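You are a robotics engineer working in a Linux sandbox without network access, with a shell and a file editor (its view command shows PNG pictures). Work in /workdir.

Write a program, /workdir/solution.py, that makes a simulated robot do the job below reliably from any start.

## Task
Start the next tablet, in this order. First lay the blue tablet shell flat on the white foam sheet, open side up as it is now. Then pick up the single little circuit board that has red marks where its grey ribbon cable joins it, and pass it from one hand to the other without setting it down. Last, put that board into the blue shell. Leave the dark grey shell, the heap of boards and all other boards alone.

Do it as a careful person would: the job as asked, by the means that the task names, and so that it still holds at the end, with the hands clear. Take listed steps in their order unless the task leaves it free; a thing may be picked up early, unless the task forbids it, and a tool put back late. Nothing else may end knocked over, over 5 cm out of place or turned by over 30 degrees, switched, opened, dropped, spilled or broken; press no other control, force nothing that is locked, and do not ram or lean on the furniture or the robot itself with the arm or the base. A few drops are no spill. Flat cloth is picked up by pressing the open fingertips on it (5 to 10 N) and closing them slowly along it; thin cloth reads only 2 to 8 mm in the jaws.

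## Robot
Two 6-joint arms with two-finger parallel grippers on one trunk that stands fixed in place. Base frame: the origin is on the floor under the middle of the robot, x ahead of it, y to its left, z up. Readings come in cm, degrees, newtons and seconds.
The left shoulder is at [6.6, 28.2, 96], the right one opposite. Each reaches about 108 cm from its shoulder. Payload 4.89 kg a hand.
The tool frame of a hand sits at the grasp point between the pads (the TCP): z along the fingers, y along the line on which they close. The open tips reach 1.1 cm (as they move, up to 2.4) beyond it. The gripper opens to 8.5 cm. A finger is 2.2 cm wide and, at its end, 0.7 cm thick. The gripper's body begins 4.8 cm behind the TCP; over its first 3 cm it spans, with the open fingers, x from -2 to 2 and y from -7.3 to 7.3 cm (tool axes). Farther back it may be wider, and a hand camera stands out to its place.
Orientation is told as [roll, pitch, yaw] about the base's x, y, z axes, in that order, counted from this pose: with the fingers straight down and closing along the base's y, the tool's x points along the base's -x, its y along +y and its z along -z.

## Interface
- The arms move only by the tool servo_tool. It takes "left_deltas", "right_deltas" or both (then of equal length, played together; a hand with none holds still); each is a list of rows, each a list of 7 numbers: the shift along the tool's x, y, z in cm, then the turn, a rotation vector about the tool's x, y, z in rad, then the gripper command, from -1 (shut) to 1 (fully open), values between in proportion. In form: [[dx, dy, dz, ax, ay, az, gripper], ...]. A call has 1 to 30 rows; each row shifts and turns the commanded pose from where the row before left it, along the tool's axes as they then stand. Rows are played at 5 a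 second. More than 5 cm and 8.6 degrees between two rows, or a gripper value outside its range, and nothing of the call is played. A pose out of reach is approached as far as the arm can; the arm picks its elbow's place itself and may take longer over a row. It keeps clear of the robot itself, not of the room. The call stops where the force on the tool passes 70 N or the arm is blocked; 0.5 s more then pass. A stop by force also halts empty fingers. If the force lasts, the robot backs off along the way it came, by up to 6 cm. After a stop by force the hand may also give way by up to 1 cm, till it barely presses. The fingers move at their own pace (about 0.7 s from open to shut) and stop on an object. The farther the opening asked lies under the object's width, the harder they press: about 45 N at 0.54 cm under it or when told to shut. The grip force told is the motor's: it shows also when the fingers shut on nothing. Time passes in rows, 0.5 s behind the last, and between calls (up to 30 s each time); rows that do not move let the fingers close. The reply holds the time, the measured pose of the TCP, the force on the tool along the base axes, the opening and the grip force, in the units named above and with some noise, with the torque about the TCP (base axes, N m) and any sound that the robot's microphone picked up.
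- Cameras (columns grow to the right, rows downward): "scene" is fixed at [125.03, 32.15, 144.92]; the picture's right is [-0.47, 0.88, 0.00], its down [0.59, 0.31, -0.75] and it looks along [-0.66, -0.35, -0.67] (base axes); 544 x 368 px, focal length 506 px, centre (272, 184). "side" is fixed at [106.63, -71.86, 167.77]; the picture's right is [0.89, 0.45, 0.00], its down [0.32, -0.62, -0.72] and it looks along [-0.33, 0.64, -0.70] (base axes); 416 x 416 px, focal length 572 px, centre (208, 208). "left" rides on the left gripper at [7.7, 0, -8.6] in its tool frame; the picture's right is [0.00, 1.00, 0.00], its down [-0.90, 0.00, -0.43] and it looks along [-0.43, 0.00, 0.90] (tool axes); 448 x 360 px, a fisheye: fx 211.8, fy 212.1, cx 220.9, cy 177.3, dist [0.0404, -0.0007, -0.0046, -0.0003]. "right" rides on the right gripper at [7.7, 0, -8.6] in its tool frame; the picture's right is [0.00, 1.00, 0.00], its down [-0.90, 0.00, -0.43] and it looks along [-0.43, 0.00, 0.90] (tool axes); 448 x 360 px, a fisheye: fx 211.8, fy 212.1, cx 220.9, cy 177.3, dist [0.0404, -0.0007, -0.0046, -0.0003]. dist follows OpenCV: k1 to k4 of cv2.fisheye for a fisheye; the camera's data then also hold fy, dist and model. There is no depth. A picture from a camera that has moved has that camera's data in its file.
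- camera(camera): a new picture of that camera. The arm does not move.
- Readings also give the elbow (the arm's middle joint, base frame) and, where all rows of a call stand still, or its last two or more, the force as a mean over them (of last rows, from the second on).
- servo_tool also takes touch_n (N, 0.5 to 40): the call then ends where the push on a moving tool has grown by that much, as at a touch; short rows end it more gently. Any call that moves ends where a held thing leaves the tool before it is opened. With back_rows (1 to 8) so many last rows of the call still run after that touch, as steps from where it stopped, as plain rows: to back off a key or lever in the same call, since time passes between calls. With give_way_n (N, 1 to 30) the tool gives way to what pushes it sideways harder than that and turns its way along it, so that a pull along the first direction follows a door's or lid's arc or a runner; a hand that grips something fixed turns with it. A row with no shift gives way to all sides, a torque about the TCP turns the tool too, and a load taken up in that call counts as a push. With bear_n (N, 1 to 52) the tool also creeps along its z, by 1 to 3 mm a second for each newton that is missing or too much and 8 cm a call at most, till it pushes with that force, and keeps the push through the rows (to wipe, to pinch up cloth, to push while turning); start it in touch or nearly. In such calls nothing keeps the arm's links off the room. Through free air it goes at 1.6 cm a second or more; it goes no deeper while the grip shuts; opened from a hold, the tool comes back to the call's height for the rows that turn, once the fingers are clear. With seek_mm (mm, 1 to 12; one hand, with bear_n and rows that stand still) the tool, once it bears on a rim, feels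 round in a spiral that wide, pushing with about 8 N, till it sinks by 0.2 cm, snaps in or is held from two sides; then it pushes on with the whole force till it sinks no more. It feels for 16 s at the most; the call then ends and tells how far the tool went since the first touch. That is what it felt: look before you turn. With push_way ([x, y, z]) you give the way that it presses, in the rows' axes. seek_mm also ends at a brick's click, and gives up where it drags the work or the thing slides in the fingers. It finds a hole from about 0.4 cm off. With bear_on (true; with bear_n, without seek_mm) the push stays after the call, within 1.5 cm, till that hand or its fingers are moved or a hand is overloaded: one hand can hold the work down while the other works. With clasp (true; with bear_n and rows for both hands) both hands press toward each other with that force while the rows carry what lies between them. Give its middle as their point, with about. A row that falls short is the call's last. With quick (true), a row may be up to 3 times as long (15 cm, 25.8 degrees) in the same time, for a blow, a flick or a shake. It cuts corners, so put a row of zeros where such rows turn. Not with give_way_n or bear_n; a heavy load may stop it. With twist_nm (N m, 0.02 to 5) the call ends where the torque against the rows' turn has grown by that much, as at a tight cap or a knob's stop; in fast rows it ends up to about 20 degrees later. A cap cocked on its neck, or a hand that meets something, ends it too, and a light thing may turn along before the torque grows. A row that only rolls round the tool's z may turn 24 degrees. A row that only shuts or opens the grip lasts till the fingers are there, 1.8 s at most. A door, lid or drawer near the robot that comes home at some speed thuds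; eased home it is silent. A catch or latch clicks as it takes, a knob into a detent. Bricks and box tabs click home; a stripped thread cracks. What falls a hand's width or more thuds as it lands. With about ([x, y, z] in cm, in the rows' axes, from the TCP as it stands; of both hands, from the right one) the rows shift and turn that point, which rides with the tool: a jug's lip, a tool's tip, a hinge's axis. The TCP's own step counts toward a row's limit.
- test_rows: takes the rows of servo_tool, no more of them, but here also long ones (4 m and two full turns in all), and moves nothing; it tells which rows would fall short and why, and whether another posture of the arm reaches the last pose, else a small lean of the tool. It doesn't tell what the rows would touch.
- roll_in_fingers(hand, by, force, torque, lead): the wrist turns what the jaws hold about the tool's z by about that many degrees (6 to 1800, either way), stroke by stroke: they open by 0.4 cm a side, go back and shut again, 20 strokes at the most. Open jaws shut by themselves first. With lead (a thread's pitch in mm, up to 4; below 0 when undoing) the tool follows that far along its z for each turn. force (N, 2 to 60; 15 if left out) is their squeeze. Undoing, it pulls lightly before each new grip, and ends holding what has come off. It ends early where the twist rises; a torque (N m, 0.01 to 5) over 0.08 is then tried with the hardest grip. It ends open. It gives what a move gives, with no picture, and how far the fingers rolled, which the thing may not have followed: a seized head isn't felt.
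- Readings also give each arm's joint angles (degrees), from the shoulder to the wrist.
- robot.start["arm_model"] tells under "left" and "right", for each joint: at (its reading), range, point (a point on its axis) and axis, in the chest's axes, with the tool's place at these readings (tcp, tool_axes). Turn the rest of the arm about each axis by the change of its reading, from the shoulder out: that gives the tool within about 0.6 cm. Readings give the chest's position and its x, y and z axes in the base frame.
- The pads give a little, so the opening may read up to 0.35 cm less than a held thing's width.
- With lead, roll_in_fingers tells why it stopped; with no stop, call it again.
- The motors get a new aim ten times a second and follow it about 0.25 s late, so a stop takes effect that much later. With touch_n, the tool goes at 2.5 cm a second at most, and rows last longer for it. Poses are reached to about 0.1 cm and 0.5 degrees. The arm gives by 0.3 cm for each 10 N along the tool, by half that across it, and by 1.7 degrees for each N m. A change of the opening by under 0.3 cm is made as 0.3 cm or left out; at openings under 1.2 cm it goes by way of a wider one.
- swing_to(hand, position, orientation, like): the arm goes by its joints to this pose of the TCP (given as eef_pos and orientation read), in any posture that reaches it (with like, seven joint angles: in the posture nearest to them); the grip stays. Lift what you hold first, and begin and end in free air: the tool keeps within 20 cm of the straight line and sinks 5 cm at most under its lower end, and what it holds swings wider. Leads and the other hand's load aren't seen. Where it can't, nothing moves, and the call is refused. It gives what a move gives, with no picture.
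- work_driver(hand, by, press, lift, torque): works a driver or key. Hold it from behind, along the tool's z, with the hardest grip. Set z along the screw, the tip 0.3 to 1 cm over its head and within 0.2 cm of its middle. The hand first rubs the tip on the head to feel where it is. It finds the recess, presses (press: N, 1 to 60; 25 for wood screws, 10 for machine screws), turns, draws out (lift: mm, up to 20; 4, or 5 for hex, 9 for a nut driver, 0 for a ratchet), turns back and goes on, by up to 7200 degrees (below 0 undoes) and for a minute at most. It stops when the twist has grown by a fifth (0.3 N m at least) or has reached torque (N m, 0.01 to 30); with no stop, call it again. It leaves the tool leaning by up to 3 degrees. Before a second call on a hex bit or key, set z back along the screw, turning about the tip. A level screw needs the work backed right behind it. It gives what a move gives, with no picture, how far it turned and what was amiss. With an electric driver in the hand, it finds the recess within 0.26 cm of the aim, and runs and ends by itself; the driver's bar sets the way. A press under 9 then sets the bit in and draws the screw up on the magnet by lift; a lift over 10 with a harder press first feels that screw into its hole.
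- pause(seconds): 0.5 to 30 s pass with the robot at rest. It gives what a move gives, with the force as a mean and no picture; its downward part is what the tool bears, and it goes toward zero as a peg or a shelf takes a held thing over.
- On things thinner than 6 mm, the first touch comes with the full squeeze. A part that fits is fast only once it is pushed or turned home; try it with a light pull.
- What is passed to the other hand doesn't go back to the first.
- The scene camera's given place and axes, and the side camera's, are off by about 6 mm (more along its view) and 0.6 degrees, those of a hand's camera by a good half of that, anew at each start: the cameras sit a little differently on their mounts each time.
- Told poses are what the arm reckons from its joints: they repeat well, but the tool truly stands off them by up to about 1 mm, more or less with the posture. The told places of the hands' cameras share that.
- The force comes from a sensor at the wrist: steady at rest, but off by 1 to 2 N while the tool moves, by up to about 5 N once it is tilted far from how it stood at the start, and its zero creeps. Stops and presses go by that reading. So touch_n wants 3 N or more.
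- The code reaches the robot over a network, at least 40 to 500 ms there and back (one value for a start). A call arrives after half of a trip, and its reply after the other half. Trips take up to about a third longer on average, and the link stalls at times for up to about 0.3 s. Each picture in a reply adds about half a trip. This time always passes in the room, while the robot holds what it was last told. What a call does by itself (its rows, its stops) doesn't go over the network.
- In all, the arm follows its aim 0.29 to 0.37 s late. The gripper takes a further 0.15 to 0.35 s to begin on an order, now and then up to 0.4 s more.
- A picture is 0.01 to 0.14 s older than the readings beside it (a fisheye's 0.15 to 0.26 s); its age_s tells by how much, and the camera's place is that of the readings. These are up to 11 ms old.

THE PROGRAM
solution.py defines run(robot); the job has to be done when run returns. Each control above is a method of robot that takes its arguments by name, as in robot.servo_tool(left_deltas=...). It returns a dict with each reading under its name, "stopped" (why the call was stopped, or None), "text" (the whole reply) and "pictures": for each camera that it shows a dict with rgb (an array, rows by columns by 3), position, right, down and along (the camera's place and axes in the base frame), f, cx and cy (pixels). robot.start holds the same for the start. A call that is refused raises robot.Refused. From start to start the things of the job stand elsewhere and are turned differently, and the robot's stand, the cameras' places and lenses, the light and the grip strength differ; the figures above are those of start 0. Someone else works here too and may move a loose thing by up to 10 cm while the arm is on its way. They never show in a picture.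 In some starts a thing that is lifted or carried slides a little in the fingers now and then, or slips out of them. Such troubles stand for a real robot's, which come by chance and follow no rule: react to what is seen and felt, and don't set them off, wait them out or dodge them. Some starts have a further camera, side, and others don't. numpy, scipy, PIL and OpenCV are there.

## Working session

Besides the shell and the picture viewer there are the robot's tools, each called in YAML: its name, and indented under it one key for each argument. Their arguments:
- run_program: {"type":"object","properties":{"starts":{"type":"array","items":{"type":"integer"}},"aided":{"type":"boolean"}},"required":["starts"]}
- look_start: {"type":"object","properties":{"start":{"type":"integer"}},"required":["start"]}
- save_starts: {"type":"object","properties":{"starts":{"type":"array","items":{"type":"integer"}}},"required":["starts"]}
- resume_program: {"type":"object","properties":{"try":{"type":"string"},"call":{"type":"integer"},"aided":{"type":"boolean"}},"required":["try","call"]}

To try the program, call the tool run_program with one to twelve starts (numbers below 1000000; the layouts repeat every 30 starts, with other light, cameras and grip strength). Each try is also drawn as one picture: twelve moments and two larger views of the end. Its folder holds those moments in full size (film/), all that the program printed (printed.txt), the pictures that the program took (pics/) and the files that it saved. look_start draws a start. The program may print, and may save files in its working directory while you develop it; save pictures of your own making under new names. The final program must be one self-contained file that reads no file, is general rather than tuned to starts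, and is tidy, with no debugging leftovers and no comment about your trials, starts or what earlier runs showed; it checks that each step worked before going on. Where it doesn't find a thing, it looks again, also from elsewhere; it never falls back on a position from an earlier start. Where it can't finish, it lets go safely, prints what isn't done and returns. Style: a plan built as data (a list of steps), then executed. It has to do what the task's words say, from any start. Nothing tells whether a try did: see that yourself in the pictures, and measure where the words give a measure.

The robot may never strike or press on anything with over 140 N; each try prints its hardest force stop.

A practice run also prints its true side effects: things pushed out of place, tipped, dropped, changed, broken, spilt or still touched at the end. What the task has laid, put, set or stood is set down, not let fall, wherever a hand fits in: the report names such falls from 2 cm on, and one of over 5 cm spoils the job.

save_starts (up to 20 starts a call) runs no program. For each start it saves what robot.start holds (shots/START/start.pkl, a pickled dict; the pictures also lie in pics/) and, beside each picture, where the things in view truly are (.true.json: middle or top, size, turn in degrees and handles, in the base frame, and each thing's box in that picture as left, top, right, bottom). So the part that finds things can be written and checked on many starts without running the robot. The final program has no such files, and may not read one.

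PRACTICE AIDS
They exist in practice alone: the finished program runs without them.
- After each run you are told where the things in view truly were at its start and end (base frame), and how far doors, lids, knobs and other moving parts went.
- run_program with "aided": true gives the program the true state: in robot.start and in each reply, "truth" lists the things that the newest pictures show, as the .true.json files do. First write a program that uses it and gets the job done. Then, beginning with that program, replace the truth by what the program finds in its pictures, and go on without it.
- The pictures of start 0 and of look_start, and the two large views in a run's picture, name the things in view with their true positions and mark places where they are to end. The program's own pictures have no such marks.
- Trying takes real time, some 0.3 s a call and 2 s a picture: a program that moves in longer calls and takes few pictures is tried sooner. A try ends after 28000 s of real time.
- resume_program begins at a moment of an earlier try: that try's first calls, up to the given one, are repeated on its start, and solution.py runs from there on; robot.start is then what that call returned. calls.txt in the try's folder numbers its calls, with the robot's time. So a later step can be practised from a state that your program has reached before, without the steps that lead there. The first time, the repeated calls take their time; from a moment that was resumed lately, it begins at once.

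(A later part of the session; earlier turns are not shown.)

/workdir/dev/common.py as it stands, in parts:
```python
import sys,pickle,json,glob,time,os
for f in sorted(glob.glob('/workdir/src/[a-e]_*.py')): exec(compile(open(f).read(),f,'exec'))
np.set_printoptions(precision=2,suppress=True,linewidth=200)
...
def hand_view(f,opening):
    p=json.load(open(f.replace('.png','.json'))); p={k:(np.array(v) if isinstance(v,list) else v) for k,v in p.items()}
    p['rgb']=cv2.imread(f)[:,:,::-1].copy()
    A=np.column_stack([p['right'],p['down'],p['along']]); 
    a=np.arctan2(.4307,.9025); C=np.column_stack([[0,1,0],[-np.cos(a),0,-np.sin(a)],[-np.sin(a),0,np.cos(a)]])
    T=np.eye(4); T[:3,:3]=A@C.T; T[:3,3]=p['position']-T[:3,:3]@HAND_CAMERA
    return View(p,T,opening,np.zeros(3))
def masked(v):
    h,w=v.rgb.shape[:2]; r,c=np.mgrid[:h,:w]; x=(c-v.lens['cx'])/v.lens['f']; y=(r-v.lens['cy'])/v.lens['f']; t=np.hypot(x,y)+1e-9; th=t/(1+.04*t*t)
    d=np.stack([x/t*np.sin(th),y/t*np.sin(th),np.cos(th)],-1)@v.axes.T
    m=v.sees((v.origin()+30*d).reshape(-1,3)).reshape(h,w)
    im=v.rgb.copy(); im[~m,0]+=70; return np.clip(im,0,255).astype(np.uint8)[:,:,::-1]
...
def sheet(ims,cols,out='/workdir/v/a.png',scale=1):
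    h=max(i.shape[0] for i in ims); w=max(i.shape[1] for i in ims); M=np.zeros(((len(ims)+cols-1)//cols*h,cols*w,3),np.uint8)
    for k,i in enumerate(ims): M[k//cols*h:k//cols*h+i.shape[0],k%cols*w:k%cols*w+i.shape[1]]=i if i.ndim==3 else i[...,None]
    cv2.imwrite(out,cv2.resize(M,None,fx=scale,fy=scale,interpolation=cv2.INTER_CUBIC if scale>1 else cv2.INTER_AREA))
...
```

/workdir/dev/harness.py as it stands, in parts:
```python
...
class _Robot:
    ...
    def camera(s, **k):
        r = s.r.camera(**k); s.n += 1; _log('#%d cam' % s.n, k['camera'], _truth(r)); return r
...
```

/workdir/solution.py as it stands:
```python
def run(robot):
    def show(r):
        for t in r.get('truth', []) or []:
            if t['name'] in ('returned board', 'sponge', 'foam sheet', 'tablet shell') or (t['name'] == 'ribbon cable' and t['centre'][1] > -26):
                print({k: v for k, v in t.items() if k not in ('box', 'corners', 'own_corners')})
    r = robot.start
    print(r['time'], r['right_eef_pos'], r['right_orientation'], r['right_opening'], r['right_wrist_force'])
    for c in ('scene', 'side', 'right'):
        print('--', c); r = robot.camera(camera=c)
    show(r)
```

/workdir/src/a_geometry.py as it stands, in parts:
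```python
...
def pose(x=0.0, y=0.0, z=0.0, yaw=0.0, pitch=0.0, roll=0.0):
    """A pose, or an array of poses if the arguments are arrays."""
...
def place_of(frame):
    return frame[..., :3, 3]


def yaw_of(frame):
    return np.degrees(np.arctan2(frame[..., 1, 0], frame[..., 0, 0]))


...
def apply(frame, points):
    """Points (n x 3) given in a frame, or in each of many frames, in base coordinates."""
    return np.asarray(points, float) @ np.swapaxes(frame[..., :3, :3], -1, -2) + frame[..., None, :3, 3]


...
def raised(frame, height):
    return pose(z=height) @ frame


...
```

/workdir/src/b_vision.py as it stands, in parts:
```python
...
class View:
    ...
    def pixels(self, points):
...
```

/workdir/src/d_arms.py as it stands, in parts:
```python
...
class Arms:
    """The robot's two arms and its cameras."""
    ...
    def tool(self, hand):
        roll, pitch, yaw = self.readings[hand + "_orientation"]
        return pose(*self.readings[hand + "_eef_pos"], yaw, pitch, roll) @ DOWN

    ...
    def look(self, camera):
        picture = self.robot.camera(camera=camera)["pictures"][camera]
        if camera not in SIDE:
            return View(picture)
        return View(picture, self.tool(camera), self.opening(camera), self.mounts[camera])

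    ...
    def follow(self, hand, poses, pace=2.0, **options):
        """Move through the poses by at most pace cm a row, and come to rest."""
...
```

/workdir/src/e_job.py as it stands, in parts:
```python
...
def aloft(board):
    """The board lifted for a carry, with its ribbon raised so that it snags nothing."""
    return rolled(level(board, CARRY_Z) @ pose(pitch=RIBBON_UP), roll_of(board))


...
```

resume_program:
  try: "023_start442"
  call: 82
  aided: true

```text
start 442: the program ran to its end; ended at 204 s after 3 calls; force stops 0; side effects: foam was pushed out of place; sponge was pushed out of place; reel board is still touched; picture: runs/027_start442/film.png
truly, at the start (base frame, cm): tablet shell middle [65.6, 3.9, 76.4], turned 11.0 degrees; foam sheet middle [92.1, -13.3, 76.0], its own corners [[76.8, -3.6, 76.1], [78.9, -22.3, 76.1], [107.4, -23.0, 75.8], [105.3, -4.2, 75.8]], 100% lying open; returned board middle [67.0, -16.0, 79.4], turned 90.0 degrees; emergency stop middle [88.1, 36.5, 84.6], slid to 0.0 (shut 0.0, open 0.6); screw shaker middle [64.0, 28.5, 77.5], turned -70.0 degrees; earth cord middle [65.8, -24.7, 76.2]; sponge middle [67.0, -16.0, 77.6]; ribbon cable middle [67.0, -11.4, 79.2], turned to 2.0 degrees (shut 0.0, open 120.0); strap snap middle [75.2, -23.2, 77.0], turned 134.0 degrees; steel bracket middle [69.9, -52.4, 96.6], turned -115.0 degrees; wrist strap middle [77.8, -25.9, 77.1], its own corners [[75.4, -23.7, 76.1], [75.7, -23.4, 76.1], [75.7, -23.4, 78.2], [75.5, -23.7, 78.2]], 17% lying open; belt stop button middle [87.5, 44.7, 82.2], slid to -0.0 (shut 0.0, open 0.4); ribbon cable middle [75.4, -38.8, 77.5], turned to -8.6 degrees (shut 0.0, open 120.0); charging board middle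 [81.8, -36.2, 77.7], turned -137.0 degrees; ribbon cable middle [67.0, -4.9, 78.5], turned to 8.3 degrees (shut 0.0, open 120.0); belt start button middle [87.5, 49.7, 82.2], slid to -0.0 (shut 0.0, open 0.4)
truly, at the end (base frame, cm): tablet shell middle [99.6, -13.9, 76.6], turned -92.0 degrees; foam sheet middle [98.1, -13.6, 76.1], its own corners [[82.9, -4.0, 76.8], [84.9, -22.7, 76.1], [113.4, -23.2, 75.8], [111.3, -4.5, 75.8]], 100% lying open; returned board middle [87.8, -14.9, 81.0], turned 12.0 degrees; ribbon cable middle [88.1, -12.9, 78.8], turned to 118.3 degrees (shut 0.0, open 120.0); ribbon cable middle [90.1, -9.6, 76.2], turned to -88.6 degrees (shut 0.0, open 120.0); wrist strap middle [77.8, -25.9, 77.1], its own corners [[75.4, -23.7, 76.1], [75.7, -23.4, 76.1], [75.7, -23.4, 78.2], [75.5, -23.7, 78.2]], 17% lying open; strap snap middle [75.2, -23.2, 77.0], turned 134.0 degrees; charging board middle [86.9, -33.3, 76.1], turned -128.0 degrees; sponge middle [71.2, -10.8, 77.6]; charging board middle [82.8, -34.3, 76.2], turned -145.0 degrees; charging board middle [87.3, -35.6, 77.3], turned -142.0 degrees; charging board middle [85.7, -35.4, 76.5], turned -138.0 degrees; charging board middle [82.8, -35.8, 76.9], turned -141.0 degrees; charging board middle [89.9, -36.4, 76.3], turned -144.0 degrees; charging board middle [85.1, -36.7, 77.1], turned -148.0 degrees; charging board middle [81.8, -36.2, 77.7], turned -137.0 degrees
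truly, parts that move: emergency stop slides from 0 (shut) to 6 (open) mm: 0 at the start, 0 to 0 on the way, 0 at the end; ribbon cable turns from 0 (shut) to 120 (open) degrees: 2 at the start, 2 to 2 on the way, 2 at the end; belt stop button slides from 0 (shut) to 4 (open) mm: -0 at the start, -0 to -0 on the way, -0 at the end; ribbon cable turns from 0 (shut) to 120 (open) degrees: -8.6 at the start, -8.6 to -8.6 on the way, -8.6 at the end; ribbon cable turns from 0 (shut) to 120 (open) degrees: 8.3 at the start, 8.3 to 8.3 on the way, 8.3 at the end; belt start button slides from 0 (shut) to 4 (open) mm: -0 at the start, -0 to -0 on the way, -0 at the end; ribbon cable turns from 0 (shut) to 120 (open) degrees: 55.8 at the start, 55.8 to 55.8 on the way, 55.8 at the end; ribbon cable turns from 0 (shut) to 120 (open) degrees: -17.5 at the start, -17.5 to -17.5 on the way, -17.5 at the end
202.2 [88.02, -16.89, 81.67] [-23.5, -16.8, 111.7] 2.48 [1.4, -3.1, 7.5]
-- scene
-- side
-- right
{'name': 'tablet shell', 'centre': [99.6, -13.9, 76.6], 'size': [14.6, 23.6, 0.8], 'yaw': -92.0, 'tilt': 2, 'foot_top_z': [75.9, 77.4]}
{'name': 'foam sheet', 'centre': [98.1, -13.6, 76.1], 'top_z': 76.8, 'lies_open': 1.0}
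{'name': 'returned board', 'centre': [87.8, -14.9, 81.0], 'size': [2.6, 4.4, 0.3], 'yaw': 12.0, 'tilt': 46, 'foot_top_z': [79.1, 82.9]}
{'name': 'ribbon cable', 'centre': [88.1, -12.9, 78.8], 'moves': 'turns', 'axis': [-0.42, 0.7, 0.58], 'pivot': [89.0, -14.7, 81.5], 'now': 118.3, 'shut_open': [0.0, 120.0]}
{'name': 'ribbon cable', 'centre': [90.1, -9.6, 76.2], 'moves': 'turns', 'axis': [-0.42, 0.7, 0.58], 'pivot': [87.2, -11.2, 76.1], 'now': -88.6, 'shut_open': [0.0, 120.0]}
{'name': 'sponge', 'centre': [71.2, -10.8, 77.6], 'top_z': 79.2}
```

```bash
cd /workdir && cat > dev/probe2.py <<'EOF'

# probe
def run(robot):
    np.set_printoptions(precision=1, suppress=True)
    class R:
        start = dict(robot.start, pictures={'scene': 0}); servo_tool = robot.servo_tool; camera = robot.camera
    arms = Arms(R); arms.asked['right'] = 0.0
    def show(tag):
        robot.camera(camera='side'); r = robot.camera(camera='scene'); out = []; seen = set()
        for t in r.get('truth', []) or []:
            k = (t['name'], tuple(t['centre']))
            if k in seen: continue
            seen.add(k)
            if t['name'] == 'returned board': out.append('B%s y%s t%s' % (t['centre'], t.get('yaw'), t.get('tilt')))
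            if t['name'] == 'sponge': out.append('S%s top %s' % (t['centre'], t.get('top_z')))
            if t['name'] == 'ribbon cable' and t['centre'][1] > -30 and t['centre'][0] < 72: out.append('R%s %s' % (t['centre'], t['now']))
        print(tag, *out)
    board = arms.tool('right') @ np.linalg.inv(GRIP_ON_SPONGE)
    def go(poses, pace=0.5): arms.follow('right', np.array(poses) @ GRIP_ON_SPONGE, pace)
    show('start')
    EXPERIMENT
EOF
cat > dev/mkprobe.py <<'EOF'
import sys,glob
src=''.join(open(f).read() for f in sorted(glob.glob('/workdir/src/[a-e]_*.py')))
body=sys.stdin.read().strip().replace('\n','\n    ')
open('/workdir/solution.py','w').write(src+open('/workdir/dev/probe2.py').read().replace('EXPERIMENT',body))
EOF
python3 dev/mkprobe.py <<'EOF'
for d in (0, 2, 4, 6, 8, 10, 12, 14):
    go([raised(board @ pose(x=-d), 0.5)]); show(d)
go([raised(board @ pose(x=-14), 2) @ pose(pitch=-22)]); show('up')
EOF
python3 -c "import solution"
```

```text
(no output)
```

resume_program:
  try: "023_start442"
  call: 79
  aided: true

```text
start 442: the program ran to its end; ended at 219 s after 29 calls; force stops 0; side effects: sponge tipped; sponge was pushed out of place; reel board is still touched; picture: runs/028_start442/film.png
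truly, at the start (base frame, cm): tablet shell middle [65.6, 3.9, 76.4], turned 11.0 degrees; foam sheet middle [92.1, -13.3, 76.0], its own corners [[76.8, -3.6, 76.1], [78.9, -22.3, 76.1], [107.4, -23.0, 75.8], [105.3, -4.2, 75.8]], 100% lying open; returned board middle [67.0, -16.0, 79.4], turned 90.0 degrees; emergency stop middle [88.1, 36.5, 84.6], slid to 0.0 (shut 0.0, open 0.6); screw shaker middle [64.0, 28.5, 77.5], turned -70.0 degrees; earth cord middle [65.8, -24.7, 76.2]; sponge middle [67.0, -16.0, 77.6]; ribbon cable middle [67.0, -11.4, 79.2], turned to 2.0 degrees (shut 0.0, open 120.0); strap snap middle [75.2, -23.2, 77.0], turned 134.0 degrees; steel bracket middle [69.9, -52.4, 96.6], turned -115.0 degrees; wrist strap middle [77.8, -25.9, 77.1], its own corners [[75.4, -23.7, 76.1], [75.7, -23.4, 76.1], [75.7, -23.4, 78.2], [75.5, -23.7, 78.2]], 17% lying open; belt stop button middle [87.5, 44.7, 82.2], slid to -0.0 (shut 0.0, open 0.4); ribbon cable middle [75.4, -38.8, 77.5], turned to -8.6 degrees (shut 0.0, open 120.0); charging board middle [81.8, -36.2, 77.7], turned -137.0 degrees; ribbon cable middle [67.0, -4.9, 78.5], turned to 8.3 degrees (shut 0.0, open 120.0); belt start button middle [87.5, 49.7, 82.2], slid to -0.0 (shut 0.0, open 0.4)
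truly, at the end (base frame, cm): tablet shell middle [92.2, -13.4, 76.5], turned -91.0 degrees; foam sheet middle [92.1, -13.3, 76.0], its own corners [[76.8, -3.6, 76.1], [78.9, -22.3, 76.1], [107.4, -22.9, 75.8], [105.3, -4.2, 75.8]], 100% lying open; returned board middle [65.7, -29.5, 79.9], turned 83.0 degrees; ribbon cable middle [66.3, -25.5, 81.8], turned to -29.0 degrees (shut 0.0, open 120.0); sponge middle [66.4, -22.9, 80.7]; earth cord middle [65.8, -24.8, 76.2]; ribbon cable middle [67.0, -20.6, 86.1], turned to -15.7 degrees (shut 0.0, open 120.0); strap snap middle [75.2, -23.2, 77.0], turned 134.0 degrees; wrist strap middle [77.8, -25.9, 77.1], its own corners [[75.4, -23.7, 76.1], [75.7, -23.4, 76.1], [75.7, -23.4, 78.2], [75.5, -23.7, 78.2]], 17% lying open; ribbon cable middle [75.4, -38.8, 77.5], turned to -8.6 degrees (shut 0.0, open 120.0); ribbon cable middle [73.6, -40.8, 76.1], turned to -0.9 degrees (shut 0.0, open 120.0); ribbon cable middle [76.9, -38.9, 76.2], turned to 0.5 degrees (shut 0.0, open 120.0); ribbon cable middle [72.4, -42.6, 76.7], turned to -0.7 degrees (shut 0.0, open 120.0); ribbon cable middle [79.0, -37.0, 76.1], turned to -0.2 degrees (shut 0.0, open 120.0); charging board middle [80.1, -35.6, 76.3], turned -135.0 degrees; ribbon cable middle [78.5, -39.3, 77.2], turned to -3.5 degrees (shut 0.0, open 120.0)
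truly, parts that move: emergency stop slides from 0 (shut) to 6 (open) mm: 0 at the start, 0 to 0 on the way, 0 at the end; ribbon cable turns from 0 (shut) to 120 (open) degrees: 2 at the start, 2 to 2 on the way, 2 at the end; belt stop button slides from 0 (shut) to 4 (open) mm: -0 at the start, -0 to -0 on the way, -0 at the end; ribbon cable turns from 0 (shut) to 120 (open) degrees: -8.6 at the start, -8.6 to -8.6 on the way, -8.6 at the end; ribbon cable turns from 0 (shut) to 120 (open) degrees: 8.3 at the start, 8.3 to 8.3 on the way, 8.3 at the end; belt start button slides from 0 (shut) to 4 (open) mm: -0 at the start, -0 to -0 on the way, -0 at the end; ribbon cable turns from 0 (shut) to 120 (open) degrees: 8.5 at the start, 8.5 to 9.1 on the way, 9.1 at the end; ribbon cable turns from 0 (shut) to 120 (open) degrees: 10.3 at the start, 10.3 to 10.3 on the way, 10.3 at the end
start B[67.3, -15.7, 79.3] y84.0 t3 S[67.0, -15.9, 77.7] top 79.5 R[67.8, -11.1, 79.1] 3.8 R[68.4, -4.7, 78.2] 9.9
0 B[67.2, -15.6, 79.7] y84.0 t3 S[66.9, -16.1, 77.6] top 79.3 R[67.6, -11.1, 78.9] 13.8 R[68.3, -4.8, 77.1] 5.9
2 B[67.0, -17.7, 79.7] y84.0 t3 S[66.9, -17.3, 77.6] top 79.2 R[67.5, -13.2, 79.0] 13.5 R[68.1, -6.9, 77.2] 7.3
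4 B[66.7, -19.7, 79.8] y84.0 t3 S[66.9, -17.3, 77.6] top 79.2 R[67.2, -15.2, 79.3] 8.6 R[67.9, -8.8, 78.0] 8.5
6 B[66.6, -21.7, 79.8] y84.0 t3 R[67.1, -17.1, 79.4] 7.7 S[66.7, -18.6, 77.6] top 79.2 R[67.7, -10.7, 78.0] 9.8
8 B[66.4, -23.6, 79.7] y84.0 t3 R[66.9, -19.1, 80.3] -8.7 S[66.5, -20.1, 78.4] top 81.0 R[67.6, -12.6, 80.8] 10.6
10 B[66.1, -25.7, 79.8] y84.0 t3 R[66.6, -22.0, 82.0] -39.9 S[66.4, -21.9, 79.8] top 84.2 R[67.4, -16.7, 85.8] 10.6
12 B[65.9, -27.6, 79.7] y84.0 t3 R[66.4, -23.5, 81.4] -31.0 S[66.5, -21.7, 80.3] top 84.5 R[67.2, -18.1, 85.0] -1.9
14 B[65.7, -29.7, 79.8] y84.0 t3 R[66.2, -25.7, 81.7] -35.4 S[66.4, -23.1, 80.8] top 85.6 R[67.0, -21.1, 86.3] -15.6
up B[65.7, -29.5, 79.9] y83.0 t5 R[66.3, -25.5, 81.8] -29.0 S[66.4, -22.9, 80.7] top 85.5 R[67.0, -20.6, 86.1] -15.7
```

```bash
cd /workdir && python3 dev/mkprobe.py <<'EOF'
for d in (0, 1, 2, 3, 4, 5):
    go([raised(board @ pose(x=d), 0.5)]); show(d)
go([raised(board @ pose(x=5), 1.7) @ pose(pitch=-22)]); show('up')
EOF
python3 -c "import solution"
```

```text
(no output)
```

resume_program:
  try: "023_start442"
  call: 79
  aided: true

```text
start 442: the program ran to its end; ended at 212 s after 23 calls; force stops 0; side effects: reel board is still touched; picture: runs/029_start442/film.png
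truly, at the start (base frame, cm): tablet shell middle [65.6, 3.9, 76.4], turned 11.0 degrees; foam sheet middle [92.1, -13.3, 76.0], its own corners [[76.8, -3.6, 76.1], [78.9, -22.3, 76.1], [107.4, -23.0, 75.8], [105.3, -4.2, 75.8]], 100% lying open; returned board middle [67.0, -16.0, 79.4], turned 90.0 degrees; emergency stop middle [88.1, 36.5, 84.6], slid to 0.0 (shut 0.0, open 0.6); screw shaker middle [64.0, 28.5, 77.5], turned -70.0 degrees; earth cord middle [65.8, -24.7, 76.2]; sponge middle [67.0, -16.0, 77.6]; ribbon cable middle [67.0, -11.4, 79.2], turned to 2.0 degrees (shut 0.0, open 120.0); strap snap middle [75.2, -23.2, 77.0], turned 134.0 degrees; steel bracket middle [69.9, -52.4, 96.6], turned -115.0 degrees; wrist strap middle [77.8, -25.9, 77.1], its own corners [[75.4, -23.7, 76.1], [75.7, -23.4, 76.1], [75.7, -23.4, 78.2], [75.5, -23.7, 78.2]], 17% lying open; belt stop button middle [87.5, 44.7, 82.2], slid to -0.0 (shut 0.0, open 0.4); ribbon cable middle [75.4, -38.8, 77.5], turned to -8.6 degrees (shut 0.0, open 120.0); charging board middle [81.8, -36.2, 77.7], turned -137.0 degrees; ribbon cable middle [67.0, -4.9, 78.5], turned to 8.3 degrees (shut 0.0, open 120.0); belt start button middle [87.5, 49.7, 82.2], slid to -0.0 (shut 0.0, open 0.4)
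truly, at the end (base frame, cm): tablet shell middle [92.2, -13.4, 76.5], turned -91.0 degrees; foam sheet middle [92.1, -13.3, 76.0], its own corners [[76.8, -3.6, 76.1], [78.9, -22.3, 76.1], [107.4, -22.9, 75.8], [105.3, -4.2, 75.8]], 100% lying open; returned board middle [67.8, -10.6, 81.0], turned 84.0 degrees; ribbon cable middle [68.2, -6.1, 81.4], turned to 23.9 degrees (shut 0.0, open 120.0); sponge middle [66.9, -16.0, 77.6]; ribbon cable middle [68.8, 0.4, 80.9], turned to 8.8 degrees (shut 0.0, open 120.0); strap snap middle [75.2, -23.2, 77.0], turned 134.0 degrees; earth cord middle [65.8, -24.7, 76.2]; wrist strap middle [77.8, -25.9, 77.1], its own corners [[75.4, -23.7, 76.1], [75.7, -23.4, 76.1], [75.7, -23.4, 78.2], [75.5, -23.7, 78.2]], 17% lying open; charging board middle [80.1, -35.6, 76.3], turned -135.0 degrees; charging board middle [82.8, -34.3, 76.2], turned -145.0 degrees; charging board middle [81.8, -36.2, 77.7], turned -137.0 degrees; charging board middle [82.8, -35.8, 76.9], turned -141.0 degrees; ribbon cable middle [75.4, -38.8, 77.5], turned to -8.6 degrees (shut 0.0, open 120.0); charging board middle [86.9, -33.3, 76.1], turned -128.0 degrees; ribbon cable middle [76.9, -38.9, 76.2], turned to 0.5 degrees (shut 0.0, open 120.0)
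truly, parts that move: emergency stop slides from 0 (shut) to 6 (open) mm: 0 at the start, 0 to 0 on the way, 0 at the end; ribbon cable turns from 0 (shut) to 120 (open) degrees: 2 at the start, 2 to 2 on the way, 2 at the end; belt stop button slides from 0 (shut) to 4 (open) mm: -0 at the start, -0 to -0 on the way, -0 at the end; ribbon cable turns from 0 (shut) to 120 (open) degrees: -8.6 at the start, -8.6 to -8.6 on the way, -8.6 at the end; ribbon cable turns from 0 (shut) to 120 (open) degrees: 8.3 at the start, 8.3 to 8.3 on the way, 8.3 at the end; belt start button slides from 0 (shut) to 4 (open) mm: -0 at the start, -0 to -0 on the way, -0 at the end; ribbon cable turns from 0 (shut) to 120 (open) degrees: 3.8 at the start, 3.8 to 3.8 on the way, 3.8 at the end; ribbon cable turns from 0 (shut) to 120 (open) degrees: 9.9 at the start, 9.9 to 9.9 on the way, 9.9 at the end
start B[67.3, -15.7, 79.3] y84.0 t3 S[67.0, -15.9, 77.7] top 79.5 R[67.8, -11.1, 79.1] 3.8 R[68.4, -4.7, 78.2] 9.9
0 B[67.2, -15.6, 79.7] y84.0 t3 S[66.9, -16.1, 77.6] top 79.3 R[67.6, -11.1, 78.9] 13.8 R[68.3, -4.8, 77.1] 5.9
1 B[67.4, -14.8, 79.8] y84.0 t3 S[66.9, -16.0, 77.6] top 79.2 R[67.8, -10.4, 78.7] 18.9 R[68.4, -4.1, 76.9] -3.5
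2 B[67.4, -13.7, 79.8] y84.0 t3 S[66.9, -16.0, 77.6] top 79.2 R[67.9, -9.3, 78.9] 16.8 R[68.5, -3.0, 77.0] 1.0
3 B[67.6, -12.7, 79.8] y84.0 t3 R[68.0, -8.3, 78.9] 16.6 S[66.9, -16.0, 77.6] top 79.2 R[68.6, -2.0, 77.0] 2.5
4 B[67.6, -11.8, 79.8] y84.0 t3 R[68.1, -7.3, 78.9] 16.0 S[66.9, -16.0, 77.6] top 79.2 R[68.7, -1.0, 77.1] 2.7
5 B[67.9, -10.8, 79.8] y84.0 t3 R[68.3, -6.3, 78.9] 16.0 S[66.9, -16.0, 77.6] top 79.2 R[68.9, 0.0, 77.1] 2.8
up B[67.8, -10.6, 81.0] y84.0 t23 R[68.2, -6.1, 81.5] 23.9 S[66.9, -16.0, 77.6] top 79.2 R[68.8, 0.4, 80.9] 8.8
```

```bash
cd /workdir && python3 dev/mkprobe.py <<'EOF'
arms.look('right')
board = pose(*place_of(board)[:2], BOARD_ON_SPONGE_Z, yaw_of(board))
go([raised(board, 1.0), raised(board, 0.5)], 0.6); show('down')
go([raised(board @ pose(x=2.5), 0.5)]); show('slid')
board = board @ pose(x=2.5)
go([raised(board, 1.0), aloft(board)], 0.6); show('up')
arms.look('right')
EOF
python3 -c "import solution"; ls runs/026_start442/pics
```

```text
107_scene.json
107_scene.png
108_side.json
108_side.png
109_right.json
109_right.png
```

resume_program:
  try: "023_start442"
  call: 80
  aided: true

```text
start 442: the program ran to its end; ended at 208 s after 13 calls; force stops 0; side effects: reel board is still touched; picture: runs/030_start442/film.png
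truly, at the start (base frame, cm): tablet shell middle [65.6, 3.9, 76.4], turned 11.0 degrees; foam sheet middle [92.1, -13.3, 76.0], its own corners [[76.8, -3.6, 76.1], [78.9, -22.3, 76.1], [107.4, -23.0, 75.8], [105.3, -4.2, 75.8]], 100% lying open; returned board middle [67.0, -16.0, 79.4], turned 90.0 degrees; emergency stop middle [88.1, 36.5, 84.6], slid to 0.0 (shut 0.0, open 0.6); screw shaker middle [64.0, 28.5, 77.5], turned -70.0 degrees; earth cord middle [65.8, -24.7, 76.2]; sponge middle [67.0, -16.0, 77.6]; ribbon cable middle [67.0, -11.4, 79.2], turned to 2.0 degrees (shut 0.0, open 120.0); strap snap middle [75.2, -23.2, 77.0], turned 134.0 degrees; steel bracket middle [69.9, -52.4, 96.6], turned -115.0 degrees; wrist strap middle [77.8, -25.9, 77.1], its own corners [[75.4, -23.7, 76.1], [75.7, -23.4, 76.1], [75.7, -23.4, 78.2], [75.5, -23.7, 78.2]], 17% lying open; belt stop button middle [87.5, 44.7, 82.2], slid to -0.0 (shut 0.0, open 0.4); ribbon cable middle [75.4, -38.8, 77.5], turned to -8.6 degrees (shut 0.0, open 120.0); charging board middle [81.8, -36.2, 77.7], turned -137.0 degrees; ribbon cable middle [67.0, -4.9, 78.5], turned to 8.3 degrees (shut 0.0, open 120.0); belt start button middle [87.5, 49.7, 82.2], slid to -0.0 (shut 0.0, open 0.4)
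truly, at the end (base frame, cm): tablet shell middle [92.2, -13.4, 76.5], turned -91.0 degrees; foam sheet middle [92.1, -13.3, 76.0], its own corners [[76.8, -3.6, 76.1], [78.9, -22.3, 76.1], [107.4, -22.9, 75.8], [105.3, -4.2, 75.8]], 100% lying open; returned board middle [67.9, -13.2, 80.9], turned 73.0 degrees; sponge middle [67.6, -14.9, 77.6]; ribbon cable middle [69.2, -8.9, 81.3], turned to 24.7 degrees (shut 0.0, open 120.0); strap snap middle [75.2, -23.2, 77.0], turned 134.0 degrees; ribbon cable middle [70.9, -2.6, 80.6], turned to 8.7 degrees (shut 0.0, open 120.0); earth cord middle [65.8, -24.7, 76.2]; wrist strap middle [77.8, -25.9, 77.1], its own corners [[75.4, -23.7, 76.1], [75.7, -23.4, 76.1], [75.7, -23.4, 78.2], [75.5, -23.7, 78.2]], 17% lying open; charging board middle [80.1, -35.6, 76.3], turned -135.0 degrees; charging board middle [82.8, -34.3, 76.2], turned -145.0 degrees; charging board middle [81.8, -36.2, 77.7], turned -137.0 degrees; ribbon cable middle [75.4, -38.8, 77.5], turned to -8.6 degrees (shut 0.0, open 120.0); charging board middle [82.8, -35.8, 76.9], turned -141.0 degrees; ribbon cable middle [76.9, -38.9, 76.2], turned to 0.5 degrees (shut 0.0, open 120.0); charging board middle [86.9, -33.3, 76.1], turned -128.0 degrees
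truly, parts that move: emergency stop slides from 0 (shut) to 6 (open) mm: 0 at the start, 0 to 0 on the way, 0 at the end; ribbon cable turns from 0 (shut) to 120 (open) degrees: 2 at the start, 2 to 2 on the way, 2 at the end; belt stop button slides from 0 (shut) to 4 (open) mm: -0 at the start, -0 to -0 on the way, -0 at the end; ribbon cable turns from 0 (shut) to 120 (open) degrees: -8.6 at the start, -8.6 to -8.6 on the way, -8.6 at the end; ribbon cable turns from 0 (shut) to 120 (open) degrees: 8.3 at the start, 8.3 to 8.3 on the way, 8.3 at the end; belt start button slides from 0 (shut) to 4 (open) mm: -0 at the start, -0 to -0 on the way, -0 at the end; ribbon cable turns from 0 (shut) to 120 (open) degrees: 55.8 at the start, 55.8 to 56.1 on the way, 56.1 at the end; ribbon cable turns from 0 (shut) to 120 (open) degrees: -17.5 at the start, -18 to -17.5 on the way, -18 at the end
start B[67.2, -15.7, 80.9] y73.0 t23 S[67.2, -16.3, 77.9] top 79.8 R[68.2, -11.8, 79.6] 56.0 R[69.6, -6.1, 76.9] -17.9
down B[67.2, -15.8, 79.7] y73.0 t3 S[67.3, -16.2, 77.6] top 79.2 R[68.5, -11.4, 79.0] 12.3 R[70.2, -5.3, 77.2] 8.2
slid B[67.8, -13.5, 79.7] y73.0 t3 S[67.6, -14.9, 77.6] top 79.2 R[69.1, -9.2, 78.6] 19.7 R[70.8, -3.1, 76.8] -5.8
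up B[67.9, -13.2, 80.9] y73.0 t23 S[67.6, -14.9, 77.6] top 79.2 R[69.2, -8.9, 81.3] 24.7 R[70.9, -2.6, 80.6] 8.7
```

```bash
cd /workdir && cat > /tmp/s.py <<'EOF'
exec(open('/workdir/dev/common.py').read())
def ribbon(board,a1,a2):
    r=board@pose(1.3,0,-0.1,0,a1); k=r@pose(6.6,0,0,0,a2)
    return np.concatenate([apply(r,[(x,0,0) for x in np.arange(0.5,6.6,0.5)]),apply(k,[(x,0,0) for x in np.arange(0,6.6,0.5)])])
fs=sorted(glob.glob('/workdir/runs/030_start442/pics/*right.png'))+['/workdir/runs/023_start442/pics/110_right.png','/workdir/runs/023_start445/pics/082_right.png']
ims=[]
for f in fs:
    v=hand_view(f,2.5); b=v.tool@np.linalg.inv(GRIP_ON_SPONGE); im=cv2.resize(masked(v),None,fx=2,fy=2,interpolation=cv2.INTER_CUBIC)
    for a,c in (((24,9),(0,255,0)),((56,-18),(255,0,255))):
        for y,x in v.pixels(ribbon(b,*a)).T: cv2.circle(im,(int(2*x),int(2*y)),1,c,-1)
    ims.append(im[250:680,0:600])
sheet(ims,2)
EOF
python3 /tmp/s.py
```

```text
(no output)
```

View /workdir/v/a.png

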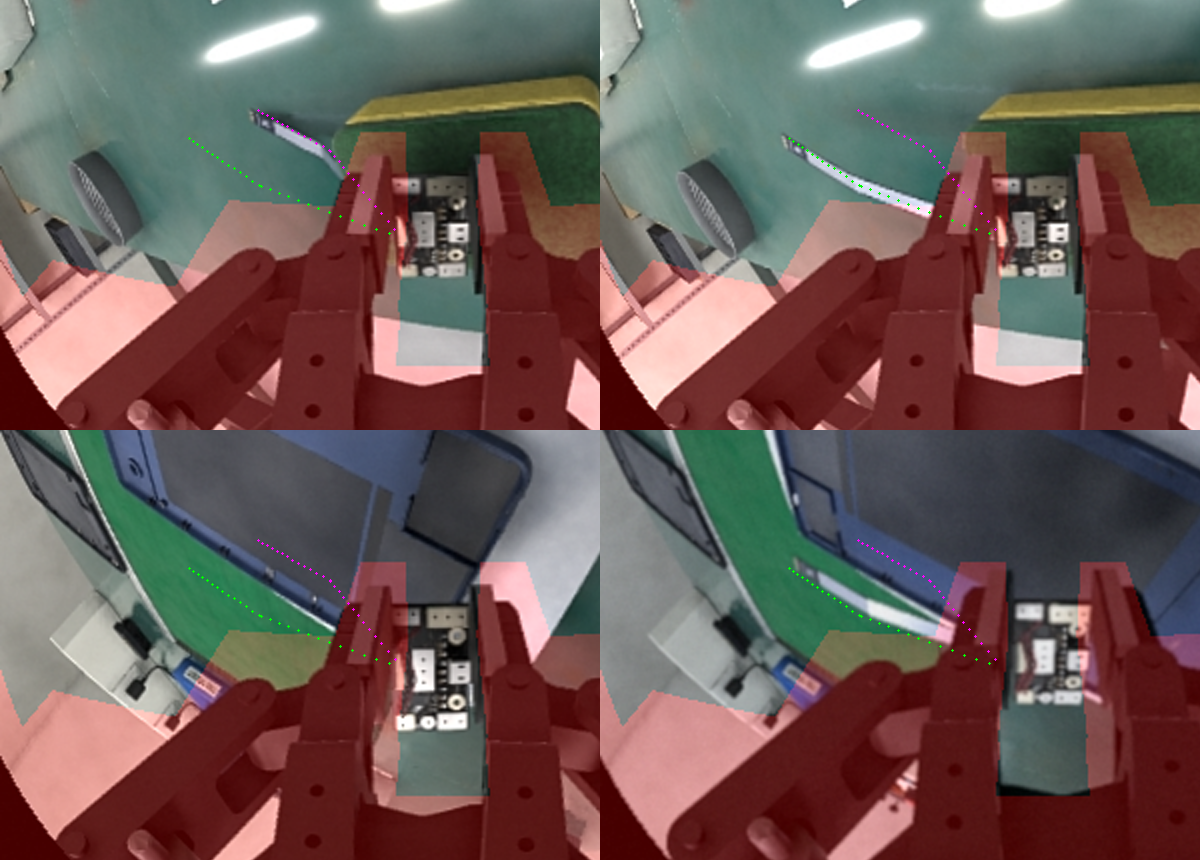

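```bash
cd /workdir && sed -n 28,75p runs/023_start453/calls.txt | tr '\n' ';' | sed 's/ s servo_tool/ m/g; s/ s camera/ C/g'; echo; ls runs/023_start453/pics | grep png | sed -n 12,32p | tr '\n' ' '; echo; dev/lg 024_start453 170 | sed -n '/lay the shell/,/pick up/p'
```

```text
28 62.6 C;29 66.2 m;30 70.3 m;31 70.5 C;32 75.3 m;33 75.5 C;34 78.7 m;35 78.9 C;36 80.8 m;37 83.2 m;38 85.5 m;39 87.8 m;40 89.5 m;41 91.2 m;42 95.3 m;43 98.2 m;44 98.3 C;45 101.3 m;46 104.2 m;47 104.4 C;48 107.3 m;49 107.6 C;50 107.9 C;51 111.8 m;52 112.0 C;53 115.4 m;54 119.4 m;55 119.6 C;56 124.1 m;57 124.3 C;58 127.6 m;59 127.8 C;60 129.6 m;61 131.9 m;62 133.9 m;63 137.6 m;64 141.7 m;65 141.9 C;66 149.0 m;67 150.3 m;68 150.5 C;69 152.9 m;70 157.9 m;71 159.1 m;72 161.2 m;73 162.8 m;74 164.5 m;75 168.2 m;
023_right.png 027_left.png 030_left.png 034_left.png 037_left.png 041_right.png 043_right.png 046_right.png 058_left.png 062_right.png 065_scene.png 066_side.png 068_left.png 072_right.png 075_right.png 077_right.png 085_right.png 089_right.png 099_right.png 101_right.png 103_right.png 
 70.0 === lay the shell on the foam
 70.0 LEG right spot 1 lean 12 [73.12 15.31 -3.45] [ 97.02 -3.41 -90.19] edge 59.5 clut 3.3
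 75.3 #32 right 7 [80.03 9.91 85.67] [0.0 -12.1 86.3] F0.5 o 2.0 
 75.3 fit SHELL_BLUE 1 [73.08 15.46 76.35 -4.11 0. 0. ] score 0.87 seen 0.72 ERR [-0.12 0.06 -0.05 -0.11 0. ] 
 78.8 #34 right 11 t8 [79.98 9.97 80.65] [0.0 -12.0 85.8] F1.0 o 2.0 
 78.8 fit SHELL_BLUE 1 [73.04 15.12 76.35 -4. 0. 0. ] score 0.80 seen 0.62 ERR [-0.16 -0.28 -0.05 0. 0. ] 
 80.9 #36 right 4 t8 [79.86 9.53 79.28] [0.0 -12.0 86.3] F0.7 o 2.0 
 83.3 #37 right 9 t4 [79.87 9.53 78.66] [0.1 -12.0 86.3] F1.2 o 2.0 STOP8 touch 
 85.6 #38 right 4 [79.86 9.53 78.68] [0.1 -12.0 86.2] F0.9 o 0.41 shell([73.1 15.4 76.4] -4.0 0 [76.0 76.7])
 90.0 #39 right 18 [73.83 12.63 79.2] [-0.2 -12.1 26.7] F0.5 o 0.41 shell([75.5 21.3 76.6] -64.0 2 [76.0 77.2])
 91.7 #40 right 4 [73.75 12.6 82.12] [0.2 -11.8 26.5] F-1.0 o 0.41 shell([75.5 21.3 79.4] -64.0 3 [78.5 80.2])
 91.7 fit SHELL_BLUE 1 [ 75.38 21.47 79.06 -63.44 0.53 -2.09] score 0.87 seen 0.48 ERR [-0.12 0.17 -0.34 0.56 -0.84] 
 99.0 #42 right 30 [87.78 -1.99 82.8] [0.0 -14.1 -0.5] F-0.4 o 0.43 shell([93.4 4.9 80.2] -91.0 4 [79.0 81.3])
 102.5 #43 right 13 [91.5 -10.51 82.78] [0.0 -14.0 0.1] F-0.3 o 0.43 shell([97.1 -3.5 80.1] -91.0 4 [78.9 81.3])
 102.5 fit SHELL_BLUE 1 [ 97.12 -3.32 79.7 -89.7 -0.1 0.03] score 0.89 seen 0.49 ERR [ 0.02 0.18 -0.4 1.3 -3.89] 
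 105.0 #45 right 6 [91.34 -10.51 80.87] [-0.1 -14.0 -0.4] F0.1 o 0.43 shell([96.9 -3.6 78.2] -91.0 4 [77.0 79.4])
 109.3 #46 right 27 t4 [91.32 -10.49 78.92] [0.0 -14.0 -0.4] F1.6 o 0.41 STOP18 force on the t shell([96.9 -3.5 76.6] -91.0 0 [76.2 76.9])
 110.5 #47 right 2 [91.35 -10.51 79.0] [-0.1 -14.0 -0.4] F-0.2 o 0.41 shell([96.9 -3.5 76.6] -91.0 0 [76.1 77.0])
 112.6 #48 right 4 [91.35 -10.51 79.01] [-0.1 -14.0 -0.4] F0.5 o 2.0 shell([96.9 -3.4 76.5] -91.0 0 [76.2 76.9])
 114.3 #49 right 4 [91.28 -10.52 81.99] [-0.1 -14.0 -0.4] F-0.5 o 2.0 
 115.9 #50 right 4 [91.27 -10.5 86.99] [-0.1 -14.0 -0.4] F0.1 o 2.0 
 119.6 #51 right 14 [91.29 -0.6 94.0] [-18.3 -8.5 89.1] F0.2 o 8.53 
 119.6 fit SHELL_BLUE 1 [ 96.83 -3.54 76.63 -91.06 0. 0. ] score 0.95 seen 1.00 ERR [-0.07 -0.14 0.13 -0.06 0. ] 
 119.6 === pick up the board
```

View /workdir/runs/023_start453/film.png

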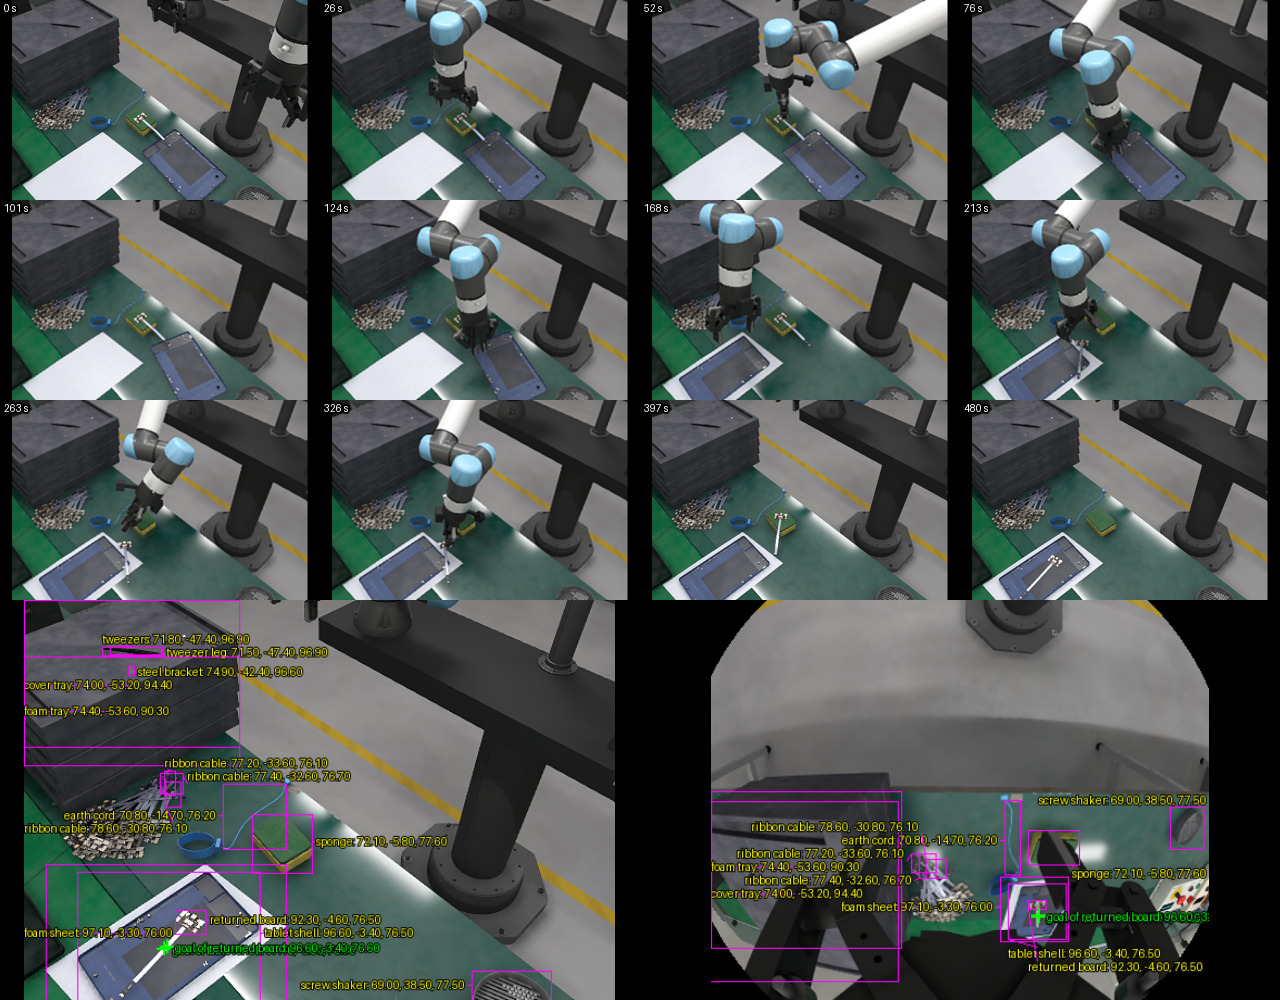

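```bash
cd /workdir && cat > solution.py <<'EOF'
def run(robot):
    r = robot.start
    print(r['text'][:1500])
    for c in ('right', 'side', 'scene'):
        r = robot.camera(camera=c)
    for t in r.get('truth', []) or []:
        if t['name'] in ('returned board', 'sponge', 'tablet shell'):
            print({k: v for k, v in t.items() if k not in ('box', 'corners', 'own_corners')})
EOF
cat > /tmp/s.py <<'EOF'
exec(open('/workdir/dev/common.py').read())
def p(P): return np.array([*P[:3, 3], *Rotation.from_matrix(P[:3, :3]).as_euler('xyz', degrees=True)[::-1]])
d='/workdir/runs/023_start453/pics/'
for n in ('043_right','046_right','075_right','077_right'): print(n,p(hand_view(d+n+'.png',2).tool@DOWN))
EOF
python3 /tmp/s.py
```

```text
043_right [ 79.89   9.78  85.56  86.61 -11.58  -0.2 ]
046_right [ 79.87   9.8   80.66  86.01 -11.89   0.26]
075_right [ 78.42   9.9   85.6   72.68 -12.03  -0.02]
077_right [ 78.16   9.88  80.71  71.65 -12.02   0.  ]
```

resume_program:
  try: "023_start453"
  call: 39
  aided: true

```text
start 453: the program ran to its end; ended at 89 s after 3 calls; force stops 1, the hardest at 70 N; side effects: shell is still touched; picture: runs/031_start453/film.png
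truly, at the start (base frame, cm): tablet shell middle [73.2, 15.4, 76.4], turned -4.0 degrees; foam sheet middle [97.1, -3.3, 76.0], its own corners [[81.8, 6.4, 76.1], [83.9, -12.3, 76.1], [112.4, -13.0, 75.8], [110.3, 5.8, 75.8]], 100% lying open; returned board middle [72.0, -6.0, 79.4], turned 90.0 degrees; screw shaker middle [69.0, 38.5, 77.5], turned -70.0 degrees; ribbon cable middle [72.0, -1.4, 79.2], turned to 2.0 degrees (shut 0.0, open 120.0); sponge middle [72.0, -6.0, 77.6]; earth cord middle [70.8, -14.7, 76.2]; ribbon cable middle [72.0, 5.1, 78.5], turned to 8.3 degrees (shut 0.0, open 120.0); steel bracket middle [74.9, -42.4, 96.6], turned -115.0 degrees; strap snap middle [80.2, -13.2, 77.0], turned 134.0 degrees; emergency stop middle [93.1, 46.5, 84.6], slid to 0.0 (shut 0.0, open 0.6); wrist strap middle [82.8, -15.9, 77.1], its own corners [[80.4, -13.7, 76.1], [80.7, -13.4, 76.1], [80.7, -13.4, 78.2], [80.5, -13.7, 78.2]], 17% lying open; tweezer leg middle [71.5, -47.4, 96.9], turned to -0.0 degrees (shut 0.0, open 3.0); tweezers middle [71.8, -47.4, 96.9], turned -56.0 degrees; ribbon cable middle [80.4, -28.8, 77.5], turned to -8.6 degrees (shut 0.0, open 120.0); ribbon cable middle [77.4, -32.6, 76.7], turned to -0.7 degrees (shut 0.0, open 120.0)
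truly, at the end (base frame, cm): tablet shell middle [73.2, 16.9, 76.4], turned -18.0 degrees; foam sheet middle [97.1, -3.3, 76.0], its own corners [[81.8, 6.4, 76.1], [83.9, -12.3, 76.1], [112.4, -13.0, 75.8], [110.3, 5.8, 75.8]], 100% lying open; returned board middle [72.0, -6.0, 79.4], turned 90.0 degrees; ribbon cable middle [72.0, 5.1, 78.5], turned to 8.3 degrees (shut 0.0, open 120.0); ribbon cable middle [72.0, -1.4, 79.2], turned to 2.0 degrees (shut 0.0, open 120.0); sponge middle [72.0, -6.0, 77.6]; strap snap middle [80.2, -13.2, 77.0], turned 134.0 degrees; earth cord middle [70.8, -14.7, 76.2]; wrist strap middle [82.8, -15.9, 77.1], its own corners [[80.4, -13.7, 76.1], [80.7, -13.4, 76.1], [80.7, -13.4, 78.2], [80.5, -13.7, 78.2]], 17% lying open; screw shaker middle [69.0, 38.5, 77.5], turned -70.0 degrees; charging board middle [87.8, -24.3, 76.2], turned -145.0 degrees; charging board middle [91.9, -23.3, 76.1], turned -128.0 degrees; charging board middle [85.1, -25.6, 76.3], turned -135.0 degrees; charging board middle [87.8, -25.8, 76.9], turned -141.0 degrees; charging board middle [86.8, -26.2, 77.7], turned -137.0 degrees; charging board middle [90.7, -25.4, 76.5], turned -138.0 degrees
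truly, parts that move: ribbon cable turns from 0 (shut) to 120 (open) degrees: 2 at the start, 2 to 2 on the way, 2 at the end; ribbon cable turns from 0 (shut) to 120 (open) degrees: 8.3 at the start, 8.3 to 8.3 on the way, 8.3 at the end; emergency stop slides from 0 (shut) to 6 (open) mm: 0 at the start, 0 to 0 on the way, 0 at the end; tweezer leg turns from 0 (shut) to 3 (open) degrees: -0 at the start, -0 to -0 on the way, -0 at the end; ribbon cable turns from 0 (shut) to 120 (open) degrees: -8.6 at the start, -8.6 to -8.6 on the way, -8.6 at the end; ribbon cable turns from 0 (shut) to 120 (open) degrees: -0.7 at the start, -0.7 to -0.7 on the way, -0.7 at the end; ribbon cable turns from 0 (shut) to 120 (open) degrees: -0.4 at the start, -0.4 to -0.4 on the way, -0.4 at the end; ribbon cable turns from 0 (shut) to 120 (open) degrees: -0.9 at the start, -0.9 to -0.9 on the way, -0.9 at the end
time: 87.8
left_eef_pos: [50.0, 37.96, 106.04]
left_orientation: [0.2, -0.1, 0.0]
left_wrist_force: [0.3, -0.1, 0.2]
left_torque: [0.01, 0.05, 0.02]
left_opening: 8.53
left_gripper_force: 0.1
left_joint angles: [-12.3, -8.6, 0.0, 110.1, 101.6, 90.2, -12.3]
left_elbow: [0.0, 40.0, 138.02]
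right_eef_pos: [78.31, 9.79, 79.28]
right_orientation: [-0.5, -12.3, 66.7]
right_wrist_force: [-0.5, -0.4, 1.4]
right_torque: [0.03, -0.01, 0.02]
right_opening: 0.0
right_gripper_force: 28.5
right_joint angles: [24.8, 61.4, 0.0, 51.2, 122.2, 82.2, -41.1]
right_elbow: [39.6, -25.69, 116.3]
right joints allow a turn about the tool's z of: [210.0, -130.0]
chest position: [0.02, 0.0, 95.99]
chest axes: [[1.0, 0.0, 0.0], [0.0, 1.0, 0.0], [0.0, 0.0, 1.0]]
stops so far: 1, the hardest at 70 N
stopped in row 9 (right hand): the force on the tool passed its limit at 70 N (the readings are from after the stop); the commanded pose is now the measured one
{'name': 'tablet shell', 'centre': [73.2, 16.9, 76.4], 'size': [14.6, 23.6, 0.8], 'yaw': -18.0, 'tilt': 0, 'foot_top_z': [76.0, 76.7]}
{'name': 'returned board', 'centre': [72.0, -6.0, 79.4], 'size': [2.6, 4.4, 0.3], 'yaw': 90.0, 'tilt': 0, 'foot_top_z': [79.2, 79.5]}
{'name': 'sponge', 'centre': [72.0, -6.0, 77.6], 'top_z': 79.2}
```

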